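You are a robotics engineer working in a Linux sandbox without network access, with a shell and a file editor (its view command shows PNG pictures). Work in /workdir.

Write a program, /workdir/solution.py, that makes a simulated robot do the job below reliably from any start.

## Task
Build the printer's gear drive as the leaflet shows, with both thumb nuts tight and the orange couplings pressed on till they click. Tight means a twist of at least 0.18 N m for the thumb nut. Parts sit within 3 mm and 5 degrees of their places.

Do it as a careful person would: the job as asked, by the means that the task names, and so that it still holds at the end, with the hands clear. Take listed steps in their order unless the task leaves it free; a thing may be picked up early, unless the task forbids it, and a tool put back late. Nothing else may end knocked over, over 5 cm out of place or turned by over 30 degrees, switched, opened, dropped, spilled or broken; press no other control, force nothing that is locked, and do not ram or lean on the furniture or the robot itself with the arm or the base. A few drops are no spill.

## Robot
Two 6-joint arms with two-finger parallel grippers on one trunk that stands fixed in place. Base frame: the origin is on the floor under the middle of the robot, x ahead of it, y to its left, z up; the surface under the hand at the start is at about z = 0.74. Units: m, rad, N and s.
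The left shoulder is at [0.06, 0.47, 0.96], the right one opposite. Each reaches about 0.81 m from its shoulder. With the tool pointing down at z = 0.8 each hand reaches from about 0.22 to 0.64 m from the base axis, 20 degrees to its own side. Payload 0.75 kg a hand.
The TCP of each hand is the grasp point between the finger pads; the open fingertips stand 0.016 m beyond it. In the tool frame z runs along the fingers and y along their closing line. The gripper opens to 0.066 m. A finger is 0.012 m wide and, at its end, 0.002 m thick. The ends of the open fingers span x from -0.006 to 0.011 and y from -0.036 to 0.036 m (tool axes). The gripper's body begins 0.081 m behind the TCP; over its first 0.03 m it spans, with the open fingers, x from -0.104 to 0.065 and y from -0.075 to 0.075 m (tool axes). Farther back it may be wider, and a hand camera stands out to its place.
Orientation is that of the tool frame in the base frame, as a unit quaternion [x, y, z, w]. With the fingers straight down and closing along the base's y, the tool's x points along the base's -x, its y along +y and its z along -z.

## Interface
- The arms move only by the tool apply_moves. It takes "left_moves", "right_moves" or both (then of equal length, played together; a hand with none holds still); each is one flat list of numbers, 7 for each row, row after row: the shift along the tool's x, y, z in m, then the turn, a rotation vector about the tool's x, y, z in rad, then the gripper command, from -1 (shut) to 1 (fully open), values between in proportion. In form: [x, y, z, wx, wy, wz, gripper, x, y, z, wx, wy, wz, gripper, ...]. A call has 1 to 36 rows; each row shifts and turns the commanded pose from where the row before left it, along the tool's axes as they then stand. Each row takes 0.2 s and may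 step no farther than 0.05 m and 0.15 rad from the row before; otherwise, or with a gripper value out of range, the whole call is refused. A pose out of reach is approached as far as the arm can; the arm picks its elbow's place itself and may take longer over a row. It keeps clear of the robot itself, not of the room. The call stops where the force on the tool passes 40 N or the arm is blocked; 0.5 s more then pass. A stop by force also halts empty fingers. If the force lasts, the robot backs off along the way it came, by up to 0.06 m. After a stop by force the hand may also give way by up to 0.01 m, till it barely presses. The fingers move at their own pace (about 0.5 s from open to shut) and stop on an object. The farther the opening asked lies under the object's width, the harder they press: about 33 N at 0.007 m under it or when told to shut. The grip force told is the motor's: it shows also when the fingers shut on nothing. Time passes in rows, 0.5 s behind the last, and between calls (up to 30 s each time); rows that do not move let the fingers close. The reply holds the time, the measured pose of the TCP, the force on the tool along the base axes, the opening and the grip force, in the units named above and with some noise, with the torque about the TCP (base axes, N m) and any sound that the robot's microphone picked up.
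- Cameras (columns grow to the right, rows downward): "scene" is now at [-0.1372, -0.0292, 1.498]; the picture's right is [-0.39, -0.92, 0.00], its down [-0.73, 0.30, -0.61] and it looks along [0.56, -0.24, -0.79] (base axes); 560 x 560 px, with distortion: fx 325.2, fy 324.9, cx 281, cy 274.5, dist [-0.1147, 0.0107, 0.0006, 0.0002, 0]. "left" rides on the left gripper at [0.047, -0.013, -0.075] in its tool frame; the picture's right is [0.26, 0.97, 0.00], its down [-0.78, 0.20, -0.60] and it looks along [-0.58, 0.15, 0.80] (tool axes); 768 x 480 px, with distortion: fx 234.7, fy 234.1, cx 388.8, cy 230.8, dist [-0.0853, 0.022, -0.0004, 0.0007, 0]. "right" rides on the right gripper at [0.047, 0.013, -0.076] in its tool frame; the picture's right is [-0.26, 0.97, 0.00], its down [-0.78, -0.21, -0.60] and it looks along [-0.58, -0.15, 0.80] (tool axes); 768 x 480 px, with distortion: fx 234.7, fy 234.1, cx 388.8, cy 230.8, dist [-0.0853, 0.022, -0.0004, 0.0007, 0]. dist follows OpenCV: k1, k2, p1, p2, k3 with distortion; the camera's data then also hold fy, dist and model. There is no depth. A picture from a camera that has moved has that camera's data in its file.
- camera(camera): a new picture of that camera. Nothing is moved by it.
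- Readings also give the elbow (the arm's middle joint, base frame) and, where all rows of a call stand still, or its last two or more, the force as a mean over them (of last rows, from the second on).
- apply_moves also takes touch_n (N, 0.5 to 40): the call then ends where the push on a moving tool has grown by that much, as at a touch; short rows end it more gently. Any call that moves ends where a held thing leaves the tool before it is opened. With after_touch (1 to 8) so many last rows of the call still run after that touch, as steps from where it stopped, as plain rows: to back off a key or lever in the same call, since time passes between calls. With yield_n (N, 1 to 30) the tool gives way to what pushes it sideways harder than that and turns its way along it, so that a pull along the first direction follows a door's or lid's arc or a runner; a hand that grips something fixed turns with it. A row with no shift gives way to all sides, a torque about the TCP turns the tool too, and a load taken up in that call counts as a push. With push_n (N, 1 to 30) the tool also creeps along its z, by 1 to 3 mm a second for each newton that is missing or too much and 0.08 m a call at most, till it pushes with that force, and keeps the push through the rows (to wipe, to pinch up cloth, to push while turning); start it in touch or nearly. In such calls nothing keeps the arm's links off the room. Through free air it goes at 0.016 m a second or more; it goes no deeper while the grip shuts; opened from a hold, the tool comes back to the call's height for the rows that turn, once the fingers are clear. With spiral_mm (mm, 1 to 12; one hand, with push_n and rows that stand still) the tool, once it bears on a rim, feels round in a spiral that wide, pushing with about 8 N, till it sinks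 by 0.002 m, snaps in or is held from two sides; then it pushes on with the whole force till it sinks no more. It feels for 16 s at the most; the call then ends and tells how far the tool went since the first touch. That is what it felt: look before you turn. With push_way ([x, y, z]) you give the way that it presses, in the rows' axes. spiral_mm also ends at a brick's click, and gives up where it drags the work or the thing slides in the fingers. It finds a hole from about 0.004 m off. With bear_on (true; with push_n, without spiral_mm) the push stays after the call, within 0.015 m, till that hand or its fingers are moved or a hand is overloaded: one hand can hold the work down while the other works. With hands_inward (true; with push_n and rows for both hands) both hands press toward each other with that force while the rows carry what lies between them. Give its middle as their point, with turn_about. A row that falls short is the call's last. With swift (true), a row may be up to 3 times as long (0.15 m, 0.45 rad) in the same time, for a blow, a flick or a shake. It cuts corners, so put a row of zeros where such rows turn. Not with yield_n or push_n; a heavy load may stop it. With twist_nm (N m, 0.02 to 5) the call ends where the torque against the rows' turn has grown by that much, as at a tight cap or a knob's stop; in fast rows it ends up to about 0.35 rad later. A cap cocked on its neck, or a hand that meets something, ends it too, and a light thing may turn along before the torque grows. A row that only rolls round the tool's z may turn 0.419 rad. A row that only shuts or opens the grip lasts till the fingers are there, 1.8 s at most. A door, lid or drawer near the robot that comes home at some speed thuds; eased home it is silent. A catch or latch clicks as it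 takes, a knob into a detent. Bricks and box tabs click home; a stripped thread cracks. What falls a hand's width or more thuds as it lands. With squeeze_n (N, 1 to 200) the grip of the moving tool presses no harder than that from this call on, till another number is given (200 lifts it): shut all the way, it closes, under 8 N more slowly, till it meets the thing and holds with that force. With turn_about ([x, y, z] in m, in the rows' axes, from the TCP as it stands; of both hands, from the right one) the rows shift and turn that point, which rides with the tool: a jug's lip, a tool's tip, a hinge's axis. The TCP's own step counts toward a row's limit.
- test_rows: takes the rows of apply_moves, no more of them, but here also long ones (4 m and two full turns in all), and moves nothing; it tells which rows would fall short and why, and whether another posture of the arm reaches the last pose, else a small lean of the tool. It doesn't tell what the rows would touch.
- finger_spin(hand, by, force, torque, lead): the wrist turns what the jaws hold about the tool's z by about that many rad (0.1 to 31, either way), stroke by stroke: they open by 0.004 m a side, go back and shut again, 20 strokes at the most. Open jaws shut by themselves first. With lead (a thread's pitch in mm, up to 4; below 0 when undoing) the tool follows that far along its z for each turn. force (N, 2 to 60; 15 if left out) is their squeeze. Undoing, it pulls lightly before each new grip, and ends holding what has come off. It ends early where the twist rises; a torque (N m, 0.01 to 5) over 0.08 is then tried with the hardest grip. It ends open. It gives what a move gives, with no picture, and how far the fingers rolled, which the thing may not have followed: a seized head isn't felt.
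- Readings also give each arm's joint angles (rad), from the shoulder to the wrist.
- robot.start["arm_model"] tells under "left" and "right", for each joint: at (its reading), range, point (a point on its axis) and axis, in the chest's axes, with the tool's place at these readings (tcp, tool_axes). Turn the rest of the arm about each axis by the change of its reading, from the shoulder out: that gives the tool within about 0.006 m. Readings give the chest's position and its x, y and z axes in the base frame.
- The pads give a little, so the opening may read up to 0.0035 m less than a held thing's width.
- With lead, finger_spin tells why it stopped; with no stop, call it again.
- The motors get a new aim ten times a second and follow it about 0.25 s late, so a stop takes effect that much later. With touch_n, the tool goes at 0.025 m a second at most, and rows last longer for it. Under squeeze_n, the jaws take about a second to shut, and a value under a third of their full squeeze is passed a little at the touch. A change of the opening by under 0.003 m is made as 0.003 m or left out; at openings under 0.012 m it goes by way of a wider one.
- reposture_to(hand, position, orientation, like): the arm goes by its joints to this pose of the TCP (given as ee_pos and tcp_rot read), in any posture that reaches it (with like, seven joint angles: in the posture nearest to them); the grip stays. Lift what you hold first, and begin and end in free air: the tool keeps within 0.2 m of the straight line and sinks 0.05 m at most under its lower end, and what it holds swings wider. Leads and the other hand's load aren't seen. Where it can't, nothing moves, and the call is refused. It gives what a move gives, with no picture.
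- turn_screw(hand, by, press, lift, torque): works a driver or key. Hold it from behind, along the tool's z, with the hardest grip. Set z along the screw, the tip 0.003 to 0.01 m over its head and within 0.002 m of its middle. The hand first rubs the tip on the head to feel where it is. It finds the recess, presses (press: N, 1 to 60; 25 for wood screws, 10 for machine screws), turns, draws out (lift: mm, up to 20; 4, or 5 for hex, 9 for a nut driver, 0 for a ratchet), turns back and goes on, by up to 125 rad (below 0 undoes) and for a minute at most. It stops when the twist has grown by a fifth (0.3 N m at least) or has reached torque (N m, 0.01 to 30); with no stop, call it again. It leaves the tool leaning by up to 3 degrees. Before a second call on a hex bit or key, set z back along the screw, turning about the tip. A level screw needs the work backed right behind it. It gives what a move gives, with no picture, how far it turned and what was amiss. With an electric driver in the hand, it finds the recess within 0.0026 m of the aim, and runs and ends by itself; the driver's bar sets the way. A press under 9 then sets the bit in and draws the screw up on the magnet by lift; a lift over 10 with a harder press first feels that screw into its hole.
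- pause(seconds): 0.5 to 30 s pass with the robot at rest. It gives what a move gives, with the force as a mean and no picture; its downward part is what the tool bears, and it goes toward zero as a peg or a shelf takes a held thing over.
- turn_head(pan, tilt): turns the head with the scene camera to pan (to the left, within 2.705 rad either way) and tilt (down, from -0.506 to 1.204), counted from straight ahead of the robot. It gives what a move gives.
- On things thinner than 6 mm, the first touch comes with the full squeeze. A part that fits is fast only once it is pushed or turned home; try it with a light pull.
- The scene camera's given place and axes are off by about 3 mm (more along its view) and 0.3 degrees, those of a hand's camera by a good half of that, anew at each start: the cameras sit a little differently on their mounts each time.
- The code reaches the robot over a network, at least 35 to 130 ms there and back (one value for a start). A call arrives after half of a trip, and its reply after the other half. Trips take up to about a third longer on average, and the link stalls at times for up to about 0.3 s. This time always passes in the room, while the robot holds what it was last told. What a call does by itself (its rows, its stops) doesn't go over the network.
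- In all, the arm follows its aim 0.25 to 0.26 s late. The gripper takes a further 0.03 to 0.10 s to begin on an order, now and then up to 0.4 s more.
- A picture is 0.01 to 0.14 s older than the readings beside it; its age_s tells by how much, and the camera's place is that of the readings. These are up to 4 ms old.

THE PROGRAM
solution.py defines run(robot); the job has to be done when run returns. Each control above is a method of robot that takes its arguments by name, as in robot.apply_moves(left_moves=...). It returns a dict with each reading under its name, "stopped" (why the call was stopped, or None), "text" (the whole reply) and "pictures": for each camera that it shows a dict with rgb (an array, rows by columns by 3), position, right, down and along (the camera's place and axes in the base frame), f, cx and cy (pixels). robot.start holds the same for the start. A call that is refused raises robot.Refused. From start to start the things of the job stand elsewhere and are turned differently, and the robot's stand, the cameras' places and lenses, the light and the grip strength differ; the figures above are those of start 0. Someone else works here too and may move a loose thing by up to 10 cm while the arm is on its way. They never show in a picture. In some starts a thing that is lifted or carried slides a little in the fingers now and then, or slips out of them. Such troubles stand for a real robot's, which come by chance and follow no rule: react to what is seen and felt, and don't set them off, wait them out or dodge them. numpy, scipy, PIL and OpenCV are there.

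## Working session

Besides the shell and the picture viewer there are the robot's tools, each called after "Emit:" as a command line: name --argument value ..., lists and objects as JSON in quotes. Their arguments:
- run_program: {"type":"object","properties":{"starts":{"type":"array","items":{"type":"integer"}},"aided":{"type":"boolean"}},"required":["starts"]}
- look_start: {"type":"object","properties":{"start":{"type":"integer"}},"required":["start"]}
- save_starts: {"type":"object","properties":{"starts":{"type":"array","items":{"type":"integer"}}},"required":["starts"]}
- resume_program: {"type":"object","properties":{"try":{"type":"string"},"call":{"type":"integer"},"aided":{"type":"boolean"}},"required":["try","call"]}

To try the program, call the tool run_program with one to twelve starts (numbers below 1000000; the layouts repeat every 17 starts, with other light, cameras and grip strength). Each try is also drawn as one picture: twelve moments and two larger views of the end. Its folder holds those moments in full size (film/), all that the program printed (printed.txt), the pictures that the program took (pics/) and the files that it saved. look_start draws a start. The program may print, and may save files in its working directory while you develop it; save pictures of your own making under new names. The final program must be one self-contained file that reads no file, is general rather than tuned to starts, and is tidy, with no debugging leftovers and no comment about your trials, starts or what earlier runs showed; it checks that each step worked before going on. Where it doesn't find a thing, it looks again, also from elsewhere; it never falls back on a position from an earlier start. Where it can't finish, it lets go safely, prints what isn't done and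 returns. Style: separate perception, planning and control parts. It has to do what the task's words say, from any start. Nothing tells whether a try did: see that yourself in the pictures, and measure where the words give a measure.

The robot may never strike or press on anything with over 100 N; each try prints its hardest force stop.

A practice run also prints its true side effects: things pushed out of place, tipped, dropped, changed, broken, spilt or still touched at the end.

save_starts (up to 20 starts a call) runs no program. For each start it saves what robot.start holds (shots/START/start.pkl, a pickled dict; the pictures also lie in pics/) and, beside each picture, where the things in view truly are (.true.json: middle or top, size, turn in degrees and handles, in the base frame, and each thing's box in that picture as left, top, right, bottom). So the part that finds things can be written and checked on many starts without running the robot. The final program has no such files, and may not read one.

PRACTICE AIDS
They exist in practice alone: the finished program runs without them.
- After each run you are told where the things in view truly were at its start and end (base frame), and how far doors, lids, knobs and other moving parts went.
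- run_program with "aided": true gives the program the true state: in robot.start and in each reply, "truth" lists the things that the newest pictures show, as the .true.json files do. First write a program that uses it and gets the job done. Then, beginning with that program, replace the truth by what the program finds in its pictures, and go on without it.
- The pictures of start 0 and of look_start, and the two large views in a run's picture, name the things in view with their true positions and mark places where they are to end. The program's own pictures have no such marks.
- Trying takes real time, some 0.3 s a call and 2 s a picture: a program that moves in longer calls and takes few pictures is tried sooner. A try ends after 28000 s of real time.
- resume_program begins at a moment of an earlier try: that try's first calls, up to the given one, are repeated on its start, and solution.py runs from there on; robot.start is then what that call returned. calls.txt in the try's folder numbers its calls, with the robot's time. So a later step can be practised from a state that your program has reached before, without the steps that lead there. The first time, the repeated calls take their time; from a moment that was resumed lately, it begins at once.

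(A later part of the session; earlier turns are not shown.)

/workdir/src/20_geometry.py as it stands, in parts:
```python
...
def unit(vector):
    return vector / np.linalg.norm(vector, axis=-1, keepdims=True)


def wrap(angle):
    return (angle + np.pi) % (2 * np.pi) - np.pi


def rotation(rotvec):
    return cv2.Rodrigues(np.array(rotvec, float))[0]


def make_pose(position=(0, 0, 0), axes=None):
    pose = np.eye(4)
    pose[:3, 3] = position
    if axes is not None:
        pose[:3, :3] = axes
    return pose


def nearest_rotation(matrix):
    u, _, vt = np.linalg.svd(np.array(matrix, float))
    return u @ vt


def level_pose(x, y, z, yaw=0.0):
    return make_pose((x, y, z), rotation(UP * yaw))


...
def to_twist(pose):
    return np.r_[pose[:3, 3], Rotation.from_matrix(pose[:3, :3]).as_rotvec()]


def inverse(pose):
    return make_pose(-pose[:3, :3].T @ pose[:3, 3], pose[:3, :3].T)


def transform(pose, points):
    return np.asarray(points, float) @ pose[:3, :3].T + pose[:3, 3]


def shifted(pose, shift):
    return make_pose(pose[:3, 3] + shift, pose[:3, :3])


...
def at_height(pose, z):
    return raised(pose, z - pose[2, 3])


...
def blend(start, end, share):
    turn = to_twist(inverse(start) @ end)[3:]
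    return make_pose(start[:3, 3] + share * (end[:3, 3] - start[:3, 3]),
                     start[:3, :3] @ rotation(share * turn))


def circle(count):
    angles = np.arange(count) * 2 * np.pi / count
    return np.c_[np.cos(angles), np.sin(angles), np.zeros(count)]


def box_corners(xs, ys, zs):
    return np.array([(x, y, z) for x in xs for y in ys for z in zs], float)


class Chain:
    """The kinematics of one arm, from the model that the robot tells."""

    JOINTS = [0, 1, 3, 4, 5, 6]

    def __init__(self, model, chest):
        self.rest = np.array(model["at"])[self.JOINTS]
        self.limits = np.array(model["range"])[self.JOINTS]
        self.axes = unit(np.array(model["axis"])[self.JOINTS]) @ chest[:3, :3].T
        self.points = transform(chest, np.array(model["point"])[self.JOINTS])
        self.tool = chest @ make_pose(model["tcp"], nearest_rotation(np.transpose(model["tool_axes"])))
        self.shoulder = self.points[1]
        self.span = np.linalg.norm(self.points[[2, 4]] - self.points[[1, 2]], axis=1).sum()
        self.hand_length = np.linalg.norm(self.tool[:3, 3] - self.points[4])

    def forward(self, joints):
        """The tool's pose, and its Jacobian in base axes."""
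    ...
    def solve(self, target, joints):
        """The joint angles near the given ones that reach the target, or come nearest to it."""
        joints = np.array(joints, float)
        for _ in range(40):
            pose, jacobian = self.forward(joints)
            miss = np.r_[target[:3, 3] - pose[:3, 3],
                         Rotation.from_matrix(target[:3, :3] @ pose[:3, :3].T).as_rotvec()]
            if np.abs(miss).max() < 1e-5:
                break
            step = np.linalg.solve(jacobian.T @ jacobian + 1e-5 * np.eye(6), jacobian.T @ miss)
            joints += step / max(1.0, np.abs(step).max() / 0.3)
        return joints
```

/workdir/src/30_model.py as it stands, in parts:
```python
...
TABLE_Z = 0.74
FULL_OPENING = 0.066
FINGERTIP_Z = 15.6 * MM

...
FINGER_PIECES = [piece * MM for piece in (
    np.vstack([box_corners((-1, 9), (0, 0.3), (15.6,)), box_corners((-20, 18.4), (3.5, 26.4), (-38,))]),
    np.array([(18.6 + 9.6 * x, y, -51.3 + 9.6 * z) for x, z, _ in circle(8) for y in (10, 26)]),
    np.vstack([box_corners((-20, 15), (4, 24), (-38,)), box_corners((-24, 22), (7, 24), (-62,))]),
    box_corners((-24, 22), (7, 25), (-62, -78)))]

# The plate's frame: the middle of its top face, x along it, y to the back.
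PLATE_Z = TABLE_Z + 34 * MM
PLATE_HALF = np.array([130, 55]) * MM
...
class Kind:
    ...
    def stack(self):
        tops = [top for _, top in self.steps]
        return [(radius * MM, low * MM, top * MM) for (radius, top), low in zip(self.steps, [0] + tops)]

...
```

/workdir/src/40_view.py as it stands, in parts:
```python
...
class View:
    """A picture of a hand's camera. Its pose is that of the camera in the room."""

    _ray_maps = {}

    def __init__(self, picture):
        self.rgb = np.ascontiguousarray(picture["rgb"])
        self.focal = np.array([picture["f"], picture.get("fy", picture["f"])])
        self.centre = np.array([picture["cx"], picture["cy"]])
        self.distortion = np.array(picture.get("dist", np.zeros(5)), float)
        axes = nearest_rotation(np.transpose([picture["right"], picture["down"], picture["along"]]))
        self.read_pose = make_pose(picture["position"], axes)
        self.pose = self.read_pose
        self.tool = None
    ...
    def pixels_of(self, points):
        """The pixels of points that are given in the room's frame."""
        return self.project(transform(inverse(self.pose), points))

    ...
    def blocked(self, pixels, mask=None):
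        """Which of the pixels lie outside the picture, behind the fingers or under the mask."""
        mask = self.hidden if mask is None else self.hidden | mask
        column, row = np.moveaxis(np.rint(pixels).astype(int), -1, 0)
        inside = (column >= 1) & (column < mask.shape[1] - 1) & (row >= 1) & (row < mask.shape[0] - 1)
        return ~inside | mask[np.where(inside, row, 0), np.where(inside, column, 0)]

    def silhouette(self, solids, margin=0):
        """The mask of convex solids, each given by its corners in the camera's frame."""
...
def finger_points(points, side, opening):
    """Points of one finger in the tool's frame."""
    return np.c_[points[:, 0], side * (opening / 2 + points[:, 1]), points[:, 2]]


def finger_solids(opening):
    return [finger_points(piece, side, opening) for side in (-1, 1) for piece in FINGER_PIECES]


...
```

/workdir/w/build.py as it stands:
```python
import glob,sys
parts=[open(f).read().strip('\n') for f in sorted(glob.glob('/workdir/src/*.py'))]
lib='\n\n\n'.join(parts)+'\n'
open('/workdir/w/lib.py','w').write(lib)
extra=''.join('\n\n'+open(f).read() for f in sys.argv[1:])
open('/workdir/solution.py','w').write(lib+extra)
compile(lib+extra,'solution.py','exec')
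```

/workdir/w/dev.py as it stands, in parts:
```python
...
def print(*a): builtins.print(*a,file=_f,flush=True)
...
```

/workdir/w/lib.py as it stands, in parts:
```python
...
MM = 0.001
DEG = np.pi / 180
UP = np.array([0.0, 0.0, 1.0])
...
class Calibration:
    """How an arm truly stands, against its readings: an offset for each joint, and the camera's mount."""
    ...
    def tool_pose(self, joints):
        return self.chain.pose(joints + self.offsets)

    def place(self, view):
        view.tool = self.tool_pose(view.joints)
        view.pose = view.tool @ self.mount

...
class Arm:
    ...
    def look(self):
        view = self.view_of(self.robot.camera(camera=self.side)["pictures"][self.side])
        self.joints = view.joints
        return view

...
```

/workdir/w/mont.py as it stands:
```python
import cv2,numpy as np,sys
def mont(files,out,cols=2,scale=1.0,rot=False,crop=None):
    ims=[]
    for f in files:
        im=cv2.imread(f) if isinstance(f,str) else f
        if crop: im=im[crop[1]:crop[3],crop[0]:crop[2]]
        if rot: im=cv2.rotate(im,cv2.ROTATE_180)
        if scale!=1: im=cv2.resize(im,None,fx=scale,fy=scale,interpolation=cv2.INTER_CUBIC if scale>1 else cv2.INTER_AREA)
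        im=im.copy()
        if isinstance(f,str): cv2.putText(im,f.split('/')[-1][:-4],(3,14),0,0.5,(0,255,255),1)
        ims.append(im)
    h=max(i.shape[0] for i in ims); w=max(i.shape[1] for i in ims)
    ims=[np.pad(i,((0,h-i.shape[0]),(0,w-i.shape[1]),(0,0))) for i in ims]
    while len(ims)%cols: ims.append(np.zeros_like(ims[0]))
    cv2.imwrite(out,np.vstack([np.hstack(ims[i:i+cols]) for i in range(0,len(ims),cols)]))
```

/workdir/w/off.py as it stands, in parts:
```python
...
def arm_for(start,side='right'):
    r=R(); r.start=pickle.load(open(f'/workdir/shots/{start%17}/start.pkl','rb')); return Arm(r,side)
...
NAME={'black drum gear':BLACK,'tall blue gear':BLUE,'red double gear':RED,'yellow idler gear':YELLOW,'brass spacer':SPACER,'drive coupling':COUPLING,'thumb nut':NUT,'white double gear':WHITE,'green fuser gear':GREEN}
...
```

View /workdir/w/a.png

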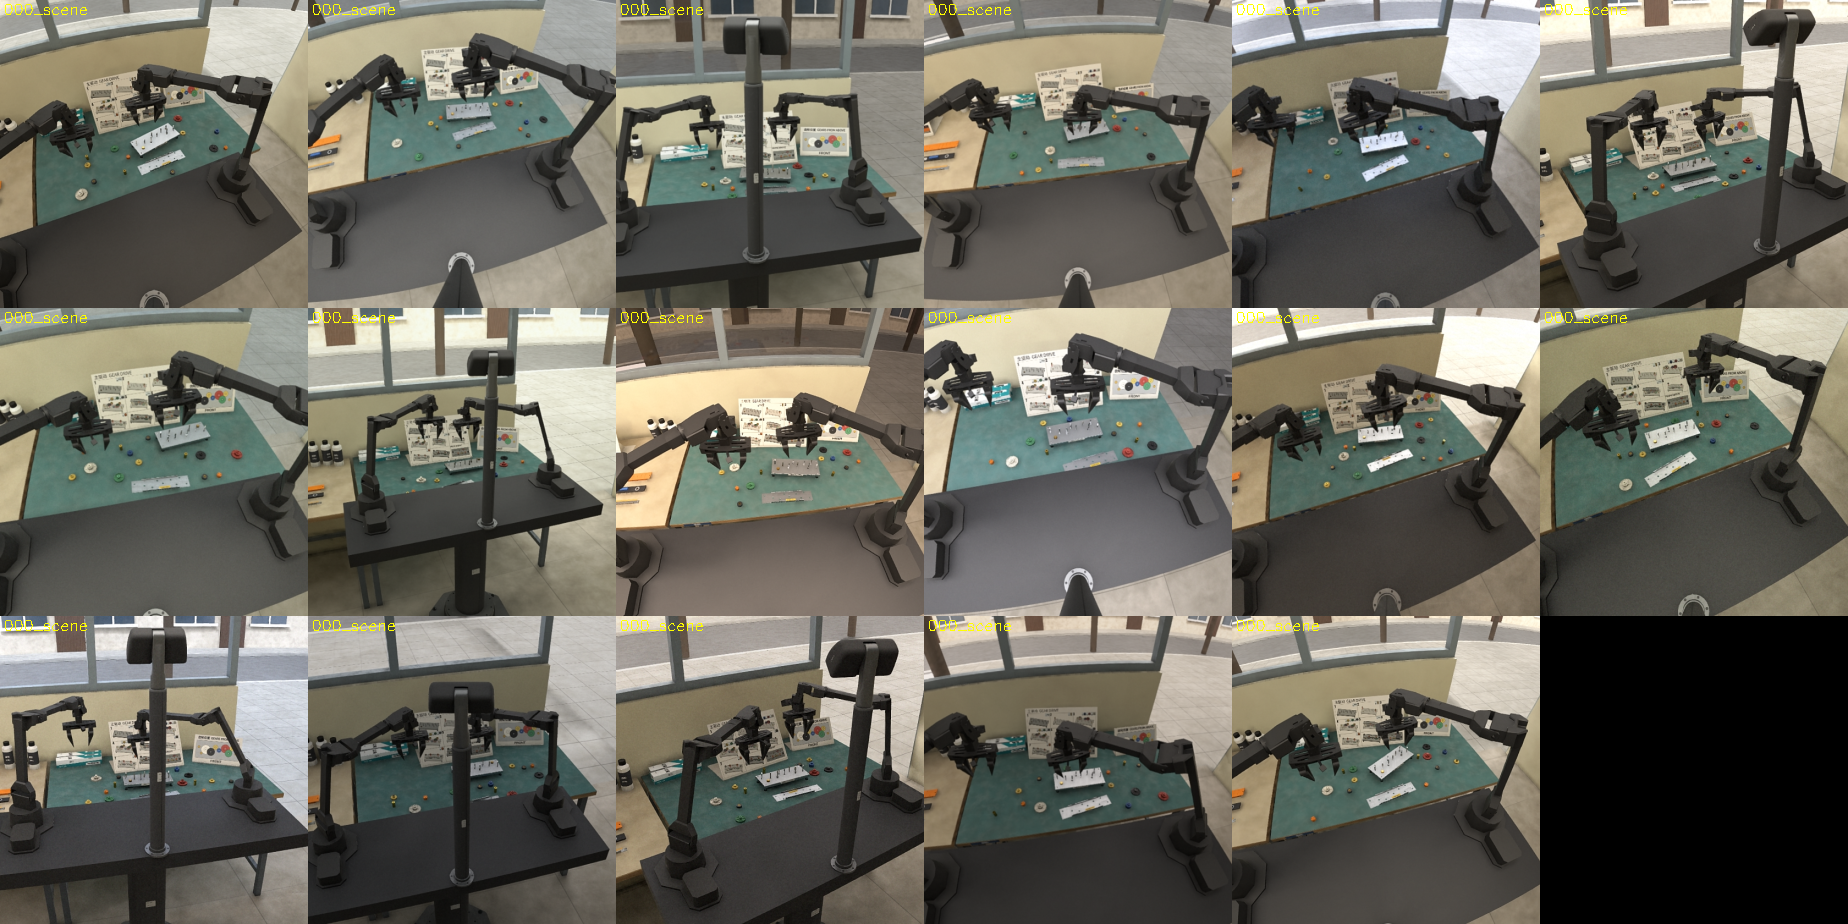

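View /workdir/w/b.png

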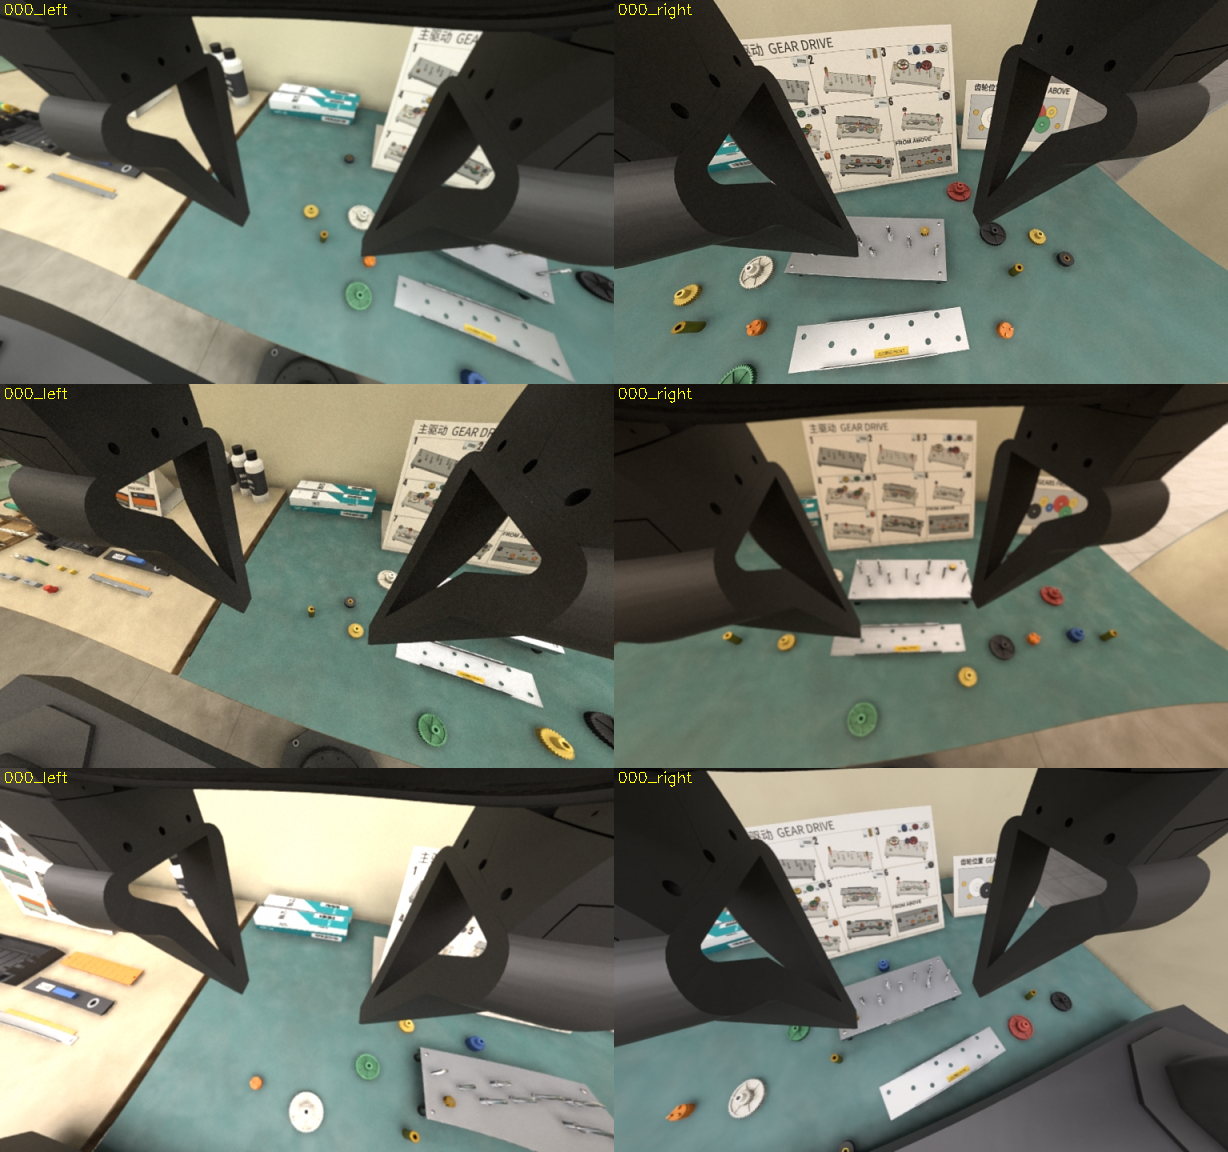

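```bash
cd /workdir; python3 - <<'E'
import re
p='src/20_geometry.py'; s=open(p).read()
s=s.replace('''class Chain:
''','''def heading_to(source, target):
    return np.arctan2(target[1] - source[1], target[0] - source[0])


def hand_axes(heading, lean=0.0, sway=0.0):
    """The axes of a hand that points down. Its camera faces the heading, and a lean swings its tips that way."""
    return rotation(UP * heading) @ rotation([0, -lean, 0]) @ rotation([sway, 0, 0]) @ np.diag([-1.0, 1, -1])


class Chain:
''',1)
s=s.replace('''    JOINTS = [0, 1, 3, 4, 5, 6]
''','''    JOINTS = [0, 1, 3, 4, 5, 6]
    BENT = np.array([0.0, 0.5, 1.3, 0.0, 1.2, 0.0])
    SPARE_STRETCH = 12 * MM
''')
s=s.replace('''        self.span = np.linalg.norm(self.points[[2, 4]] - self.points[[1, 2]], axis=1).sum()
''','''        self.span = np.linalg.norm(self.points[[2, 4]] - self.points[[1, 2]], axis=1).sum() - self.SPARE_STRETCH
''')
s+='''
    def spare_reach(self, pose):
        """How much farther the arm could stretch with its tool at this pose."""
        return self.span - np.linalg.norm(pose[:3, 3] - self.hand_length * pose[:3, 2] - self.shoulder)

    def posture(self, pose):
        """The joint angles for a pose, with the elbow up and the wrist least rolled."""
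        azimuth = heading_to(self.shoulder, pose[:3, 3] - self.hand_length * pose[:3, 2])
        heading = heading_to((0, 0), np.cross(pose[:3, 1], UP))
        return self.solve(pose, self.BENT + [azimuth, 0, 0, 0, 0, wrap(azimuth - heading)])

    def within_reach(self, pose):
        """The pose, drawn in toward the shoulder as far as is needed to reach it."""
        wrist = pose[:3, 3] - self.hand_length * pose[:3, 2] - self.shoulder
        excess = np.linalg.norm(wrist[:2]) - np.sqrt(self.span ** 2 - wrist[2] ** 2)
        return shifted(pose, -max(excess, 0) * unit(wrist * [1, 1, 0]))
'''
open(p,'w').write(s)
E
cat > src/70_arm.py <<'E'
# =============================================================================
# Control: one arm with its gripper and camera
# =============================================================================

class Arm:
    """Moves one arm to true poses in the room, in spite of its soft joints and the offsets in its readings."""

    ROW_SHIFT = 0.049
    ROW_TURN = 0.12
    MAX_ROWS = 36
    # How far the aim of each joint has to lead it before the joint gives way to friction.
    SLACK = np.array([2.5, 13.0, 5.0, 2.5, 2.5, 2.0]) * 1e-3
    STIFFNESS = np.array([43, 265, 227, 10.4, 37, 10.4])

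    def __init__(self, robot, side):
        self.robot, self.side = robot, side
        start = robot.start
        chest = make_pose(start["chest position"], nearest_rotation(np.transpose(start["chest axes"])))
        self.chain = Chain(start["arm_model"][side], chest)
        self._take(start)
        mount = inverse(self.chain.pose(self.joints)) @ View(start["pictures"][side]).read_pose
        self.calibration = Calibration(self.chain, mount)
        self.grip = 1.0
        self._lose_aim()

    # ---- readings

    def _take(self, reading):
        """Keeps a reading. The joint angles are made finer by the tool's position, which is told more exactly."""
        self.reading = reading
        joints = np.array(reading[self.side + "_joint angles"])[Chain.JOINTS]
        pose, jacobian = self.chain.forward(joints)
        miss = np.array(reading[self.side + "_ee_pos"]) - pose[:3, 3]
        rows = jacobian[:3]
        self.joints = joints + rows.T @ np.linalg.solve(rows @ rows.T + 0.01 * np.eye(3), miss)

    @property
    def pose(self):
        return self.calibration.tool_pose(self.joints)

    @property
    def opening(self):
        return self.reading[self.side + "_width"]

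    @property
    def force(self):
        return np.array(self.reading[self.side + "_wrist_force"])

    @property
    def twist(self):
        """The torque that resists a clockwise turn of the hand, as seen from above."""
        return self.reading[self.side + "_wrist_torque"][2]

    @property
    def heard(self):
        return str(self.reading.get("heard") or "")

    def view_of(self, picture):
        view = View(picture)
        pose, jacobian = self.chain.forward(self.joints)
        miss = pose_error(view.read_pose @ inverse(self.calibration.told_mount), pose)
        view.joints = self.joints + np.linalg.solve(jacobian.T @ jacobian + 1e-3 * np.eye(6), jacobian.T @ miss)
        self.calibration.place(view)
        tool = inverse(self.calibration.mount)
        view.hidden = view.silhouette([transform(tool, solid) for solid in hand_in_view(self.opening)], 3)
        return view

    def look(self):
        self._take(self.robot.camera(camera=self.side))
        view = self.view_of(self.reading["pictures"][self.side])
        self.joints = view.joints
        return view

    # ---- motion

    def _send(self, aims, **options):
        """Runs rows that take the aim through the given poses, which count in the readings' frame."""
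        for first in range(0, len(aims), self.MAX_ROWS):
            rows = []
            for aim in aims[first:first + self.MAX_ROWS]:
                rows += [*to_twist(inverse(self.aim) @ aim), self.grip]
                self.aim = aim
            self._take(self.robot.apply_moves(**{self.side + "_moves": [float(x) for x in rows]}, **options))
            if self.reading["stopped"]:
                self._lose_aim()
                break
        return self.reading["stopped"]

    def _lose_aim(self):
        """After a call that chose its own end, the aim lies where the tool is."""
        self.aim = self.chain.pose(self.joints)
        self.lead = np.zeros(6)

    def _steps(self, start, end, step):
        change = to_twist(inverse(start) @ end)
        count = max(np.linalg.norm(change[:3]) / step, np.linalg.norm(change[3:]) / self.ROW_TURN)
        count = max(1, int(np.ceil(count - 1e-6)))
        return [blend(start, end, (k + 1) / count) for k in range(count)]

    def _set_grip(self, opening):
        self.grip = float(np.clip(2 * opening / FULL_OPENING - 1, -1, 1))

    def move(self, *poses, step=0.035, rest=0, opening=None, **options):
        """Goes through the poses in straight lines, leading each joint by its slack."""
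        if opening is not None:
            self._set_grip(opening)
        offsets = self.calibration.offsets
        bias = self.chain.solve(self.aim, self.joints) - self.joints - self.lead
        aims, start, joints = [], self.pose, self.joints
        for pose in poses:
            for waypoint in self._steps(start, pose, step):
                following = self.chain.solve(waypoint, joints + offsets) - offsets
                self.lead = np.clip(self.lead + 12 * (following - joints), -self.SLACK, self.SLACK)
                joints = following
                aims += self._steps((aims or [self.aim])[-1], self.chain.pose(joints + self.lead + bias), self.ROW_SHIFT)
            start = pose
        return self._send(aims + aims[-1:] * rest, **options)

    def travel(self, goal, height=TRAVEL_Z, **options):
        """Rises, swings over to the goal by its joints, so that the wrist never winds up, and sinks to it."""
        first, last = (self.chain.within_reach(at_height(pose, max(pose[2, 3], height))) for pose in (self.pose, goal))
        begin = self.chain.solve(first, self.joints + self.calibration.offsets)
        end = self.chain.posture(last)
        fine = [at_height(self.chain.pose(begin + share * (end - begin)), first[2, 3] + share * (last - first)[2, 3])
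                for share in np.linspace(0, 1, 61)]
        path = [first] if first[2, 3] > self.pose[2, 3] + 2 * MM else []
        for pose, following in zip(fine, fine[1:]):
            if len(self._steps((path or [first])[-1], following, 0.035)) > 1:
                path.append(pose)
        return self.move(*path, last, *([goal] if goal[2, 3] < last[2, 3] - MM else []), **options)

    def settle(self, pose, tolerance=0.7 * MM, height_tolerance=1.0 * MM, tries=4):
        """Creeps up on a pose close by till the tool's readings agree with it."""
        for _ in range(tries):
            miss = pose[:3, 3] - self.pose[:3, 3]
            if np.linalg.norm(miss[:2]) < tolerance and abs(miss[2]) < height_tolerance:
                return True
            self.move(pose)
        return False

    def set_opening(self, opening, **options):
        self._set_grip(opening)
        return self._send([self.aim], **options)

    def push(self, force, point):
        """Presses harder by that force at a point, without sliding sideways: each joint leads by its share."""
        jacobian = self.chain.forward(self.joints)[1]
        wrench = np.r_[force, np.cross(point - self.pose[:3, 3], force)]
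        aim = self.chain.solve(self.aim, self.joints) + jacobian.T @ wrench / self.STIFFNESS
        return self._send(self._steps(self.aim, self.chain.pose(aim), 2 * MM))

    def roll(self, angle, pace=0.41, **options):
        """Turns the last joint alone, clockwise as seen from above."""
        count = int(np.ceil(abs(angle) / pace))
        return self._send([self.aim @ level_pose(0, 0, 0, angle * (k + 1) / count) for k in range(count)], **options)
E
python3 - <<'E'
p='/workdir/src/20_geometry.py'; s=open(p).read()
s=s.replace('''def inverse(pose):''','''def pose_error(target, pose):
    """The shift and the turn, in base axes, that take the pose to the target."""
    return np.r_[target[:3, 3] - pose[:3, 3], Rotation.from_matrix(target[:3, :3] @ pose[:3, :3].T).as_rotvec()]


def inverse(pose):''')
s=s.replace('''            miss = np.r_[target[:3, 3] - pose[:3, 3],
                         Rotation.from_matrix(target[:3, :3] @ pose[:3, :3].T).as_rotvec()]
''','''            miss = pose_error(target, pose)
''')
open(p,'w').write(s)
p='/workdir/src/40_view.py'; s=open(p).read()
s=s.replace('''def finger_solids(opening):
    return [finger_points(piece, side, opening) for side in (-1, 1) for piece in FINGER_PIECES]
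''','''def hand_in_view(opening):
    """The solids of the hand that its own camera sees."""
    return [finger_points(piece, side, opening) for side in (-1, 1) for piece in FINGER_PIECES] + [RAIL]
''')
s=s.replace('''    _ray_maps = {}

''','')
open(p,'w').write(s)
p='/workdir/src/30_model.py'; s=open(p).read()
s=s.replace('''FULL_OPENING = 0.066
''','''TRAVEL_Z = 0.875
FULL_OPENING = 0.066
''')
s=s.replace('''
# The plate's frame''','''RAIL = box_corners((-32, 26), (-75, 75), (-78, -103)) * MM

# The plate's frame''')
open(p,'w').write(s)
E
python3 w/build.py; cat > w/cov.py <<'E'
import sys; sys.path.insert(0,'/workdir/w')
from off import *
X,Y=np.meshgrid(np.arange(.8,.12,-.004),np.arange(.45,-.85,-.004),indexing='ij'); G=np.stack([X,Y,X*0+.75],-1)
POS={'right':[(.42,-.20,.99,0,10),(.29,-.16,.97,0,-5),(.33,-.56,.97,0,0),(.42,-.44,.97,-60,10),(.50,-.50,.97,0,15),(.52,-.20,.97,20,25)],'left':[(.29,.14,.97,0,-5),(.40,.12,.97,0,10),(.50,.10,.97,-20,25)]}
ims=[];tot=0
for side in POS:
    a=arm_for(0,side); st=a.robot.start; v=a.view_of(st['pictures'][side])
    if side=='right':
        im=v.rgb[...,::-1].copy(); im[v.hidden]=im[v.hidden]//2+np.uint8([0,0,100]); cv2.imwrite('/workdir/w/b.png',im)
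    for x,y,z,h,l in POS[side]:
        T=make_pose((x,y,z),hand_axes(h*DEG,l*DEG)); print(side,a.chain.spare_reach(T),a.chain.posture(T))
        v.pose=T@a.calibration.mount; d=G-v.pose[:3,3]; ok=~v.blocked(v.pixels_of(G))&(-d[...,2]>np.hypot(d[...,0],d[...,1])*.8); tot=tot+ok; ims.append(cv2.cvtColor(np.uint8(ok*255),cv2.COLOR_GRAY2BGR))
t=cv2.applyColorMap(np.uint8(np.clip(tot*50,0,255)),cv2.COLORMAP_VIRIDIS)
for k,th in pickle.load(open('/workdir/w/truths.pkl','rb')).items():
    for o in th:
        if o['name'] in NAME: cv2.circle(t,(int((.45-o['centre'][1])/.004),int((.8-o['centre'][0])/.004)),1,(0,0,255),-1)
mont(ims+[t],'/workdir/w/a.png',cols=4,scale=1.3)
E
python3 w/cov.py
```

```text
right 0.11414096178954403 [ 0.69  0.23  1.51 -0.12  1.27  0.72]
right 0.14553199958895952 [0.9  0.16 1.67 0.07 1.36 0.88]
right 0.2404119401867828 [-0.32 -0.19  2.09 -0.    1.25 -0.32]
right 0.18924636774436449 [ 0.17  0.01  1.87 -0.17  1.2   1.28]
right 0.1547548199711551 [-0.08  0.14  1.72  0.02  1.02 -0.09]
right 0.10441091691141074 [ 0.56  0.35  1.46 -0.11  0.91  0.27]
left 0.13159791649791497 [0.93 0.21 1.6  0.07 1.38 0.91]
left 0.08558126363983243 [ 0.85  0.39  1.35 -0.14  1.3   0.88]
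left 0.0620142557176534 [ 0.76  0.51  1.19 -0.2   1.04  0.47]
```

View /workdir/w/a.png

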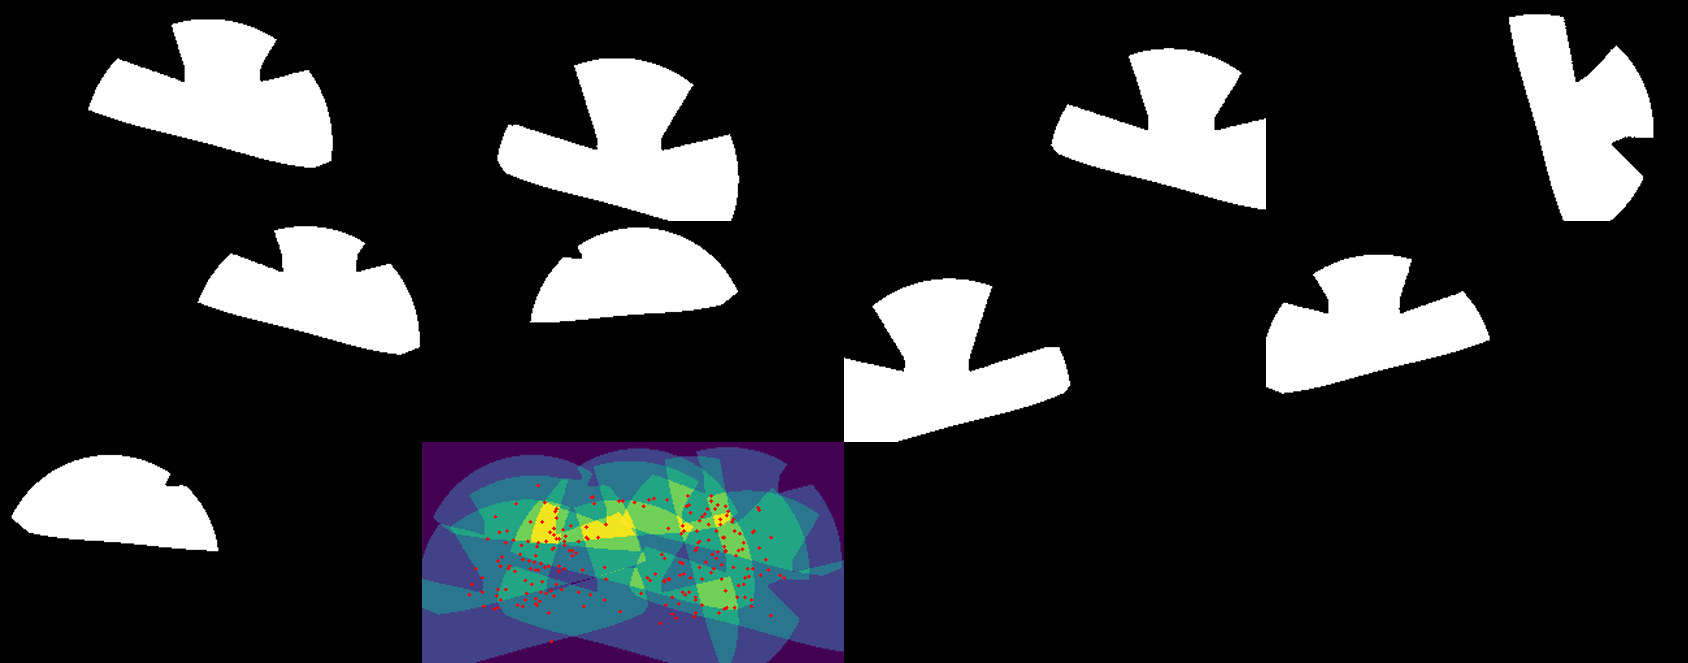

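View /workdir/w/b.png

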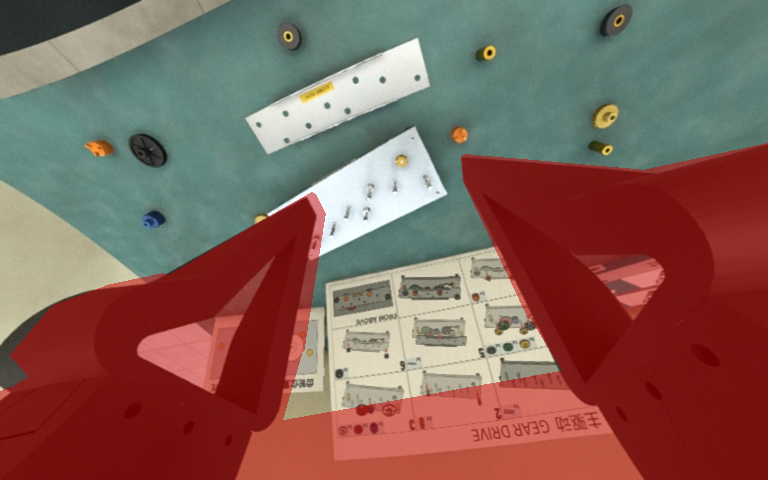

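```bash
cd /workdir; python3 - <<'E'
p='/workdir/src/40_view.py'; s=open(p).read()
s=s.replace('''def hand_in_view(opening):
    """The solids of the hand that its own camera sees."""
    return [finger_points(piece, side, opening) for side in (-1, 1) for piece in FINGER_PIECES] + [RAIL]
''','''def finger_solids(opening):
    return [finger_points(piece, side, opening) for side in (-1, 1) for piece in FINGER_PIECES]
''')
open(p,'w').write(s)
p='/workdir/src/70_arm.py'; s=open(p).read()
s=s.replace('hand_in_view','finger_solids'); open(p,'w').write(s)
p='/workdir/src/30_model.py'; s=open(p).read()
s=s.replace('''RAIL = box_corners((-32, 26), (-75, 75), (-78, -103)) * MM
''',''); open(p,'w').write(s)
E
cat > src/60_plan.py <<'E'
# =============================================================================
# Planning: where to look from, how to take hold, and where things may be put
# =============================================================================

def hand_pose(x, y, z, heading, lean=0.0, sway=0.0):
    """A pose of the hand, with its angles in degrees."""
    return make_pose((x, y, z), hand_axes(heading * DEG, lean * DEG, sway * DEG))


PARKED = {"left": hand_pose(0.36, 0.24, 0.98, -30), "right": hand_pose(0.38, -0.44, 0.98, 5)}
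SURVEY = {"right": [hand_pose(0.44, -0.20, 0.99, 15, 25), hand_pose(0.29, -0.20, 0.98, 15, 10),
                    hand_pose(0.36, -0.52, 0.98, 10, 15), hand_pose(0.50, -0.52, 0.98, 10, 25),
                    hand_pose(0.53, -0.20, 0.97, 20, 25)],
          "left": [hand_pose(0.30, 0.12, 0.98, -15, 10), hand_pose(0.40, 0.10, 0.98, -15, 25),
                   hand_pose(0.50, 0.08, 0.98, -20, 25)]}
# Looks at the plate: how far short of it, how high, and the heading, lean and sway against the way to it.
PLATE_LOOKS = {"right": [(0.04, 0.95, -10, 0, 0), (0.04, 0.90, -70, 0, 0), (0.03, 0.89, 55, 0, 0),
                         (0.05, 0.93, -10, -12, 0), (0.03, 0.90, -10, 15, 0), (0.04, 0.90, 15, 0, 20)],
               "left": [(0.10, 0.95, 0, 35, 0), (0.12, 0.92, 50, 20, 0), (0.12, 0.92, -40, 25, 0)]}


def plate_looks(chain, side, plate):
    """Poses from which the plate is seen with the wrist in different postures."""
    way = heading_to(chain.shoulder, plate[:3, 3])
    poses = []
    for short, z, heading, lean, sway in PLATE_LOOKS[side]:
        pose = hand_pose(*plate[:2, 3], z, way / DEG + heading, lean, sway)
        back = -np.array([np.cos(way), np.sin(way), 0])
        poses.append(shifted(chain.within_reach(shifted(pose, back * (short - 0.02))), back * 0.02))
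    return poses
E
cat > w/dev0.py <<'E'
import pickle, builtins, time, traceback
np.set_printoptions(precision=2,suppress=True,linewidth=200)
_f=open('out.txt','w')
def print(*a): builtins.print(*a,file=_f,flush=True)
def truth(robot,name): return [t for t in robot.start['truth'] if t['name']==name]
E
cat > w/e6.py <<'E'
def run(robot):
    arms={s:Arm(robot,s) for s in('left','right')}; log=[]; seen={}
    t=truth(robot,'drive plate')[0]; plate=level_pose(*t['centre'][:2],PLATE_Z,t['yaw']*DEG)
    arms['left'].travel(PARKED['left'])
    for s in('right','left'):
        a=arms[s]
        for p in SURVEY[s]+plate_looks(a.chain,s,plate):
            st=a.travel(p,rest=2); v=a.look(); r=a.reading; print(s,st,to_twist(inverse(p)@a.pose)*1e3,a.force,r['clock'])
            log.append((s,{k:x for k,x in r.items()}))
        a.travel(PARKED[s])
    pickle.dump((robot.start,log),open('log.pkl','wb'))
E
python3 w/build.py w/dev0.py w/e6.py
```

```text
(no output)
```

Emit:
run_program --starts '[0,5,9]' --aided true

```text
start 0: the program crashed; ended at 4 s after 3 calls; force stops 0; side effects: none; picture: runs/013_start0/film.png
truly, at the start (base frame, m): drive plate middle [0.464, -0.285, 0.778], turned -78.0 degrees; white double gear middle [0.297, 0.155, 0.753], turned -144.0 degrees; black drum gear middle [0.294, -0.563, 0.749], turned 156.0 degrees; yellow idler gear middle [0.449, 0.099, 0.749], turned 86.0 degrees; tall blue gear middle [0.392, -0.651, 0.753], turned 91.0 degrees; red double gear middle [0.586, -0.491, 0.753], turned 102.0 degrees; green fuser gear middle [0.501, -0.06, 0.749], turned -156.0 degrees; yellow idler gear middle [0.462, -0.459, 0.749], turned 85.0 degrees; gear cover middle [0.325, -0.264, 0.745], turned -87.0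 degrees; brass spacer middle [0.49, 0.091, 0.755], turned 125.0 degrees; brass spacer middle [0.329, -0.068, 0.755], turned 129.0 degrees; thumb nut middle [0.339, 0.086, 0.747], turned -6.0 degrees; drive coupling middle [0.416, -0.111, 0.749], turned 46.0 degrees; thumb nut middle [0.244, -0.285, 0.747], turned 0.0 degrees; drive coupling middle [0.268, -0.625, 0.749], turned -152.0 degrees; leaflet middle [0.735, -0.213, 0.873], turned -91.0 degrees
truly, at the end (base frame, m): drive plate middle [0.464, -0.285, 0.778], turned -78.0 degrees; white double gear middle [0.297, 0.155, 0.753], turned -144.0 degrees; black drum gear middle [0.294, -0.563, 0.749], turned 156.0 degrees; yellow idler gear middle [0.449, 0.099, 0.749], turned 86.0 degrees; tall blue gear middle [0.392, -0.651, 0.753], turned 91.0 degrees; red double gear middle [0.586, -0.491, 0.753], turned 102.0 degrees; green fuser gear middle [0.501, -0.06, 0.749], turned -156.0 degrees; yellow idler gear middle [0.462, -0.459, 0.749], turned 85.0 degrees; gear cover middle [0.325, -0.264, 0.745], turned -87.0 degrees; brass spacer middle [0.49, 0.091, 0.755], turned 125.0 degrees; brass spacer middle [0.329, -0.068, 0.755], turned 129.0 degrees; thumb nut middle [0.339, 0.086, 0.747], turned -6.0 degrees; drive coupling middle [0.416, -0.111, 0.749], turned 46.0 degrees; thumb nut middle [0.244, -0.285, 0.747], turned 0.0 degrees; drive coupling middle [0.268, -0.625, 0.749], turned -152.0 degrees; leaflet middle [0.735, -0.213, 0.873], turned -91.0 degrees
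Traceback (most recent call last):
  File "solution.py", line 844, in run
    st=a.travel(p,rest=2); v=a.look(); r=a.reading; print(s,st,to_twist(inverse(p)@a.pose)*1e3,a.force,r['clock'])
                             ~~~~~~^^
  File "solution.py", line 741, in look
    self._take(self.robot.camera(camera=self.side))
    ~~~~~~~~~~^^^^^^^^^^^^^^^^^^^^^^^^^^^^^^^^^^^^^
  File "solution.py", line 703, in _take
    joints = np.array(reading[self.side + "_joint angles"])[Chain.JOINTS]
                      ~~~~~~~^^^^^^^^^^^^^^^^^^^^^^^^^^^^^
KeyError: 'right_joint angles'

start 5: the program crashed; ended at 4 s after 3 calls; force stops 0; side effects: none; picture: runs/013_start5/film.png
truly, at the start (base frame, m): drive plate middle [0.546, -0.149, 0.778], turned 85.0 degrees; white double gear middle [0.585, 0.041, 0.753], turned 41.0 degrees; black drum gear middle [0.378, -0.306, 0.749], turned 108.0 degrees; yellow idler gear middle [0.432, 0.103, 0.749], turned -77.0 degrees; tall blue gear middle [0.377, -0.471, 0.753], turned 98.0 degrees; red double gear middle [0.479, -0.481, 0.753], turned -118.0 degrees; green fuser gear middle [0.295, -0.046, 0.749], turned -67.0 degrees; yellow idler gear middle [0.335, -0.223, 0.749], turned 112.0 degrees; gear cover middle [0.419, -0.11, 0.745], turned -94.0 degrees; brass spacer middle [0.445, 0.203, 0.755], turned 36.0 degrees; brass spacer middle [0.363, -0.539, 0.755], turned -11.0 degrees; thumb nut middle [0.495, 0.126, 0.747], turned -166.0 degrees; drive coupling middle [0.471, 0.047, 0.749], turned 80.0 degrees; thumb nut middle [0.618, -0.438, 0.747], turned -129.0 degrees; drive coupling middle [0.383, -0.375, 0.749], turned -108.0 degrees
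truly, at the end (base frame, m): drive plate middle [0.546, -0.149, 0.778], turned 85.0 degrees; white double gear middle [0.585, 0.041, 0.753], turned 41.0 degrees; black drum gear middle [0.378, -0.306, 0.749], turned 108.0 degrees; yellow idler gear middle [0.432, 0.103, 0.749], turned -77.0 degrees; tall blue gear middle [0.377, -0.471, 0.753], turned 98.0 degrees; red double gear middle [0.479, -0.481, 0.753], turned -118.0 degrees; green fuser gear middle [0.295, -0.046, 0.749], turned -67.0 degrees; yellow idler gear middle [0.335, -0.223, 0.749], turned 112.0 degrees; gear cover middle [0.419, -0.11, 0.745], turned -94.0 degrees; brass spacer middle [0.445, 0.203, 0.755], turned 36.0 degrees; thumb nut middle [0.495, 0.126, 0.747], turned -166.0 degrees; drive coupling middle [0.471, 0.047, 0.749], turned 80.0 degrees; thumb nut middle [0.618, -0.438, 0.747], turned -129.0 degrees; drive coupling middle [0.383, -0.375, 0.749], turned -108.0 degrees; leaflet middle [0.796, -0.14, 0.873], turned -88.0 degrees
Traceback (most recent call last):
  File "solution.py", line 844, in run
    st=a.travel(p,rest=2); v=a.look(); r=a.reading; print(s,st,to_twist(inverse(p)@a.pose)*1e3,a.force,r['clock'])
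                             ~~~~~~^^
  File "solution.py", line 741, in look
    self._take(self.robot.camera(camera=self.side))
    ~~~~~~~~~~^^^^^^^^^^^^^^^^^^^^^^^^^^^^^^^^^^^^^
  File "solution.py", line 703, in _take
    joints = np.array(reading[self.side + "_joint angles"])[Chain.JOINTS]
                      ~~~~~~~^^^^^^^^^^^^^^^^^^^^^^^^^^^^^
KeyError: 'right_joint angles'

start 9: the program crashed; ended at 4 s after 3 calls; force stops 0; side effects: none; picture: runs/013_start9/film.png
truly, at the start (base frame, m): drive plate middle [0.414, -0.101, 0.778], turned -87.0 degrees; white double gear middle [0.314, 0.209, 0.753], turned 132.0 degrees; black drum gear middle [0.275, -0.465, 0.749], turned 0.0 degrees; yellow idler gear middle [0.514, 0.045, 0.749], turned 37.0 degrees; tall blue gear middle [0.507, -0.093, 0.753], turned 157.0 degrees; red double gear middle [0.259, -0.331, 0.753], turned 3.0 degrees; green fuser gear middle [0.411, 0.118, 0.749], turned 75.0 degrees; yellow idler gear middle [0.431, -0.343, 0.749], turned -157.0 degrees; gear cover middle [0.243, -0.146, 0.745], turned -83.0 degrees; brass spacer middle [0.326, 0.044, 0.755], turned 119.0 degrees; brass spacer middle [0.313, -0.393, 0.755], turned -162.0 degrees; thumb nut middle [0.186, 0.052, 0.747], turned -17.0 degrees; drive coupling middle [0.329, 0.306, 0.749], turned 107.0 degrees; thumb nut middle [0.376, -0.296, 0.747], turned 180.0 degrees; drive coupling middle [0.41, -0.448, 0.749], turned 93.0 degrees
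truly, at the end (base frame, m): drive plate middle [0.414, -0.101, 0.778], turned -87.0 degrees; white double gear middle [0.314, 0.209, 0.753], turned 132.0 degrees; black drum gear middle [0.275, -0.465, 0.749], turned 0.0 degrees; yellow idler gear middle [0.514, 0.045, 0.749], turned 37.0 degrees; tall blue gear middle [0.507, -0.093, 0.753], turned 157.0 degrees; red double gear middle [0.259, -0.331, 0.753], turned 3.0 degrees; green fuser gear middle [0.411, 0.118, 0.749], turned 75.0 degrees; yellow idler gear middle [0.431, -0.343, 0.749], turned -157.0 degrees; gear cover middle [0.243, -0.146, 0.745], turned -83.0 degrees; brass spacer middle [0.326, 0.044, 0.755], turned 119.0 degrees; brass spacer middle [0.313, -0.393, 0.755], turned -162.0 degrees; drive coupling middle [0.329, 0.306, 0.749], turned 107.0 degrees; thumb nut middle [0.376, -0.296, 0.747], turned 180.0 degrees; drive coupling middle [0.41, -0.448, 0.749], turned 93.0 degrees; leaflet middle [0.679, -0.084, 0.873], turned -89.0 degrees; gear chart middle [0.662, -0.497, 0.816], turned -97.0 degrees
Traceback (most recent call last):
  File "solution.py", line 844, in run
    st=a.travel(p,rest=2); v=a.look(); r=a.reading; print(s,st,to_twist(inverse(p)@a.pose)*1e3,a.force,r['clock'])
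                             ~~~~~~^^
  File "solution.py", line 741, in look
    self._take(self.robot.camera(camera=self.side))
    ~~~~~~~~~~^^^^^^^^^^^^^^^^^^^^^^^^^^^^^^^^^^^^^
  File "solution.py", line 703, in _take
    joints = np.array(reading[self.side + "_joint angles"])[Chain.JOINTS]
                      ~~~~~~~^^^^^^^^^^^^^^^^^^^^^^^^^^^^^
KeyError: 'right_joint angles'
```

```bash
cd /workdir; cat runs/013_start5/out.txt; python3 - <<'E'
import sys; sys.path.insert(0,'w')
from off import *
f=sorted(glob.glob('runs/013_start9/pics/*.png'))[3:]
mont(f,'w/a.png',cols=4,scale=.6,rot=True)
E
du -sh runs/013*; df -h . | tail -1
```

```text
4.8M	runs/013_start0
4.9M	runs/013_start5
4.5M	runs/013_start9
/dev/vda        252G  2.4G   79G   3% /
```

View /workdir/w/a.png

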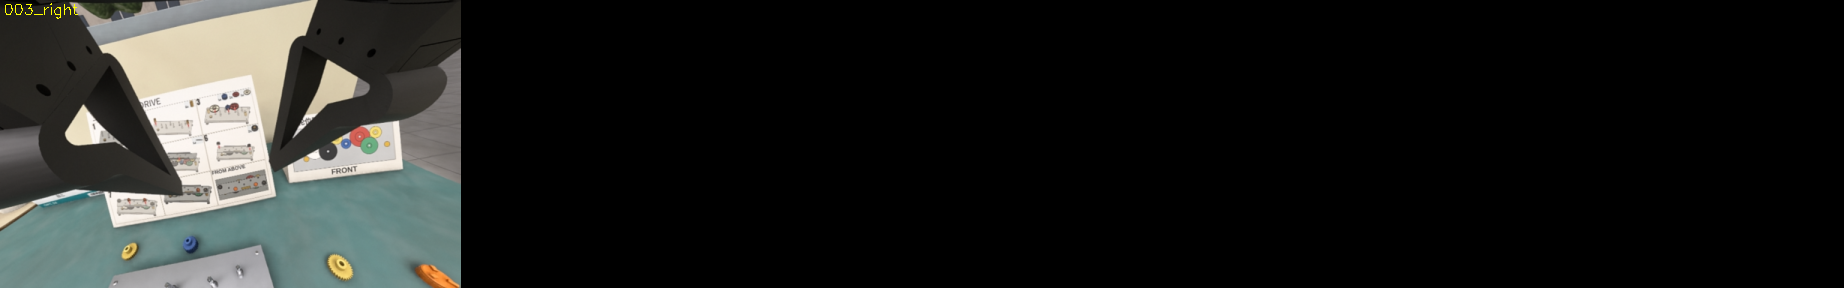

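```bash
cd /workdir; python3 - <<'E'
p='/workdir/src/70_arm.py'; s=open(p).read()
s=s.replace('''        self._take(self.robot.camera(camera=self.side))
        view = self.view_of(self.reading["pictures"][self.side])
''','''        view = self.view_of(self.robot.camera(camera=self.side)["pictures"][self.side])
''').replace('1e-3 * np.eye(6)','1e-4 * np.eye(6)')
open(p,'w').write(s)
E
cat > w/e6.py <<'E'
def run(robot):
    arms={s:Arm(robot,s) for s in('left','right')}; log=[]; seen={}
    t=truth(robot,'drive plate')[0]; plate=level_pose(*t['centre'][:2],PLATE_Z,t['yaw']*DEG)
    arms['left'].travel(PARKED['left'])
    for s in('right','left'):
        a=arms[s]
        for p in SURVEY[s]+plate_looks(a.chain,s,plate):
            st=a.travel(p,rest=2); r=a.reading; c=robot.camera(camera=s); print(s,st,to_twist(inverse(p)@a.pose)*1e3,a.force,r['clock'])
            log.append((s,dict(r),dict(c)))
        a.travel(PARKED[s])
    pickle.dump((dict(robot.start),log),open('log.pkl','wb'))
E
python3 w/build.py w/dev0.py w/e6.py
```

```text
(no output)
```

Emit:
run_program --starts '[9]' --aided true

```text
start 9: the program ran to its end; ended at 59 s after 38 calls; force stops 0; side effects: none; picture: runs/014_start9/film.png
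truly, at the start (base frame, m): drive plate middle [0.414, -0.101, 0.778], turned -87.0 degrees; white double gear middle [0.314, 0.209, 0.753], turned 132.0 degrees; black drum gear middle [0.275, -0.465, 0.749], turned 0.0 degrees; yellow idler gear middle [0.514, 0.045, 0.749], turned 37.0 degrees; tall blue gear middle [0.507, -0.093, 0.753], turned 157.0 degrees; red double gear middle [0.259, -0.331, 0.753], turned 3.0 degrees; green fuser gear middle [0.411, 0.118, 0.749], turned 75.0 degrees; yellow idler gear middle [0.431, -0.343, 0.749], turned -157.0 degrees; gear cover middle [0.243, -0.146, 0.745], turned -83.0 degrees; brass spacer middle [0.326, 0.044, 0.755], turned 119.0 degrees; brass spacer middle [0.313, -0.393, 0.755], turned -162.0 degrees; thumb nut middle [0.186, 0.052, 0.747], turned -17.0 degrees; drive coupling middle [0.329, 0.306, 0.749], turned 107.0 degrees; thumb nut middle [0.376, -0.296, 0.747], turned 180.0 degrees; drive coupling middle [0.41, -0.448, 0.749], turned 93.0 degrees
truly, at the end (base frame, m): drive plate middle [0.414, -0.101, 0.778], turned -87.0 degrees; white double gear middle [0.314, 0.209, 0.753], turned 132.0 degrees; black drum gear middle [0.275, -0.465, 0.749], turned 0.0 degrees; yellow idler gear middle [0.514, 0.045, 0.749], turned 37.0 degrees; tall blue gear middle [0.507, -0.093, 0.753], turned 157.0 degrees; red double gear middle [0.259, -0.331, 0.753], turned 3.0 degrees; green fuser gear middle [0.411, 0.118, 0.749], turned 75.0 degrees; yellow idler gear middle [0.431, -0.343, 0.749], turned -157.0 degrees; gear cover middle [0.243, -0.146, 0.745], turned -83.0 degrees; brass spacer middle [0.326, 0.044, 0.755], turned 119.0 degrees; brass spacer middle [0.313, -0.393, 0.755], turned -162.0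 degrees; thumb nut middle [0.186, 0.052, 0.747], turned -17.0 degrees; drive coupling middle [0.329, 0.306, 0.749], turned 107.0 degrees; thumb nut middle [0.376, -0.296, 0.747], turned 180.0 degrees; drive coupling middle [0.41, -0.448, 0.749], turned 93.0 degrees; gear chart middle [0.662, -0.497, 0.816], turned -97.0 degrees
```

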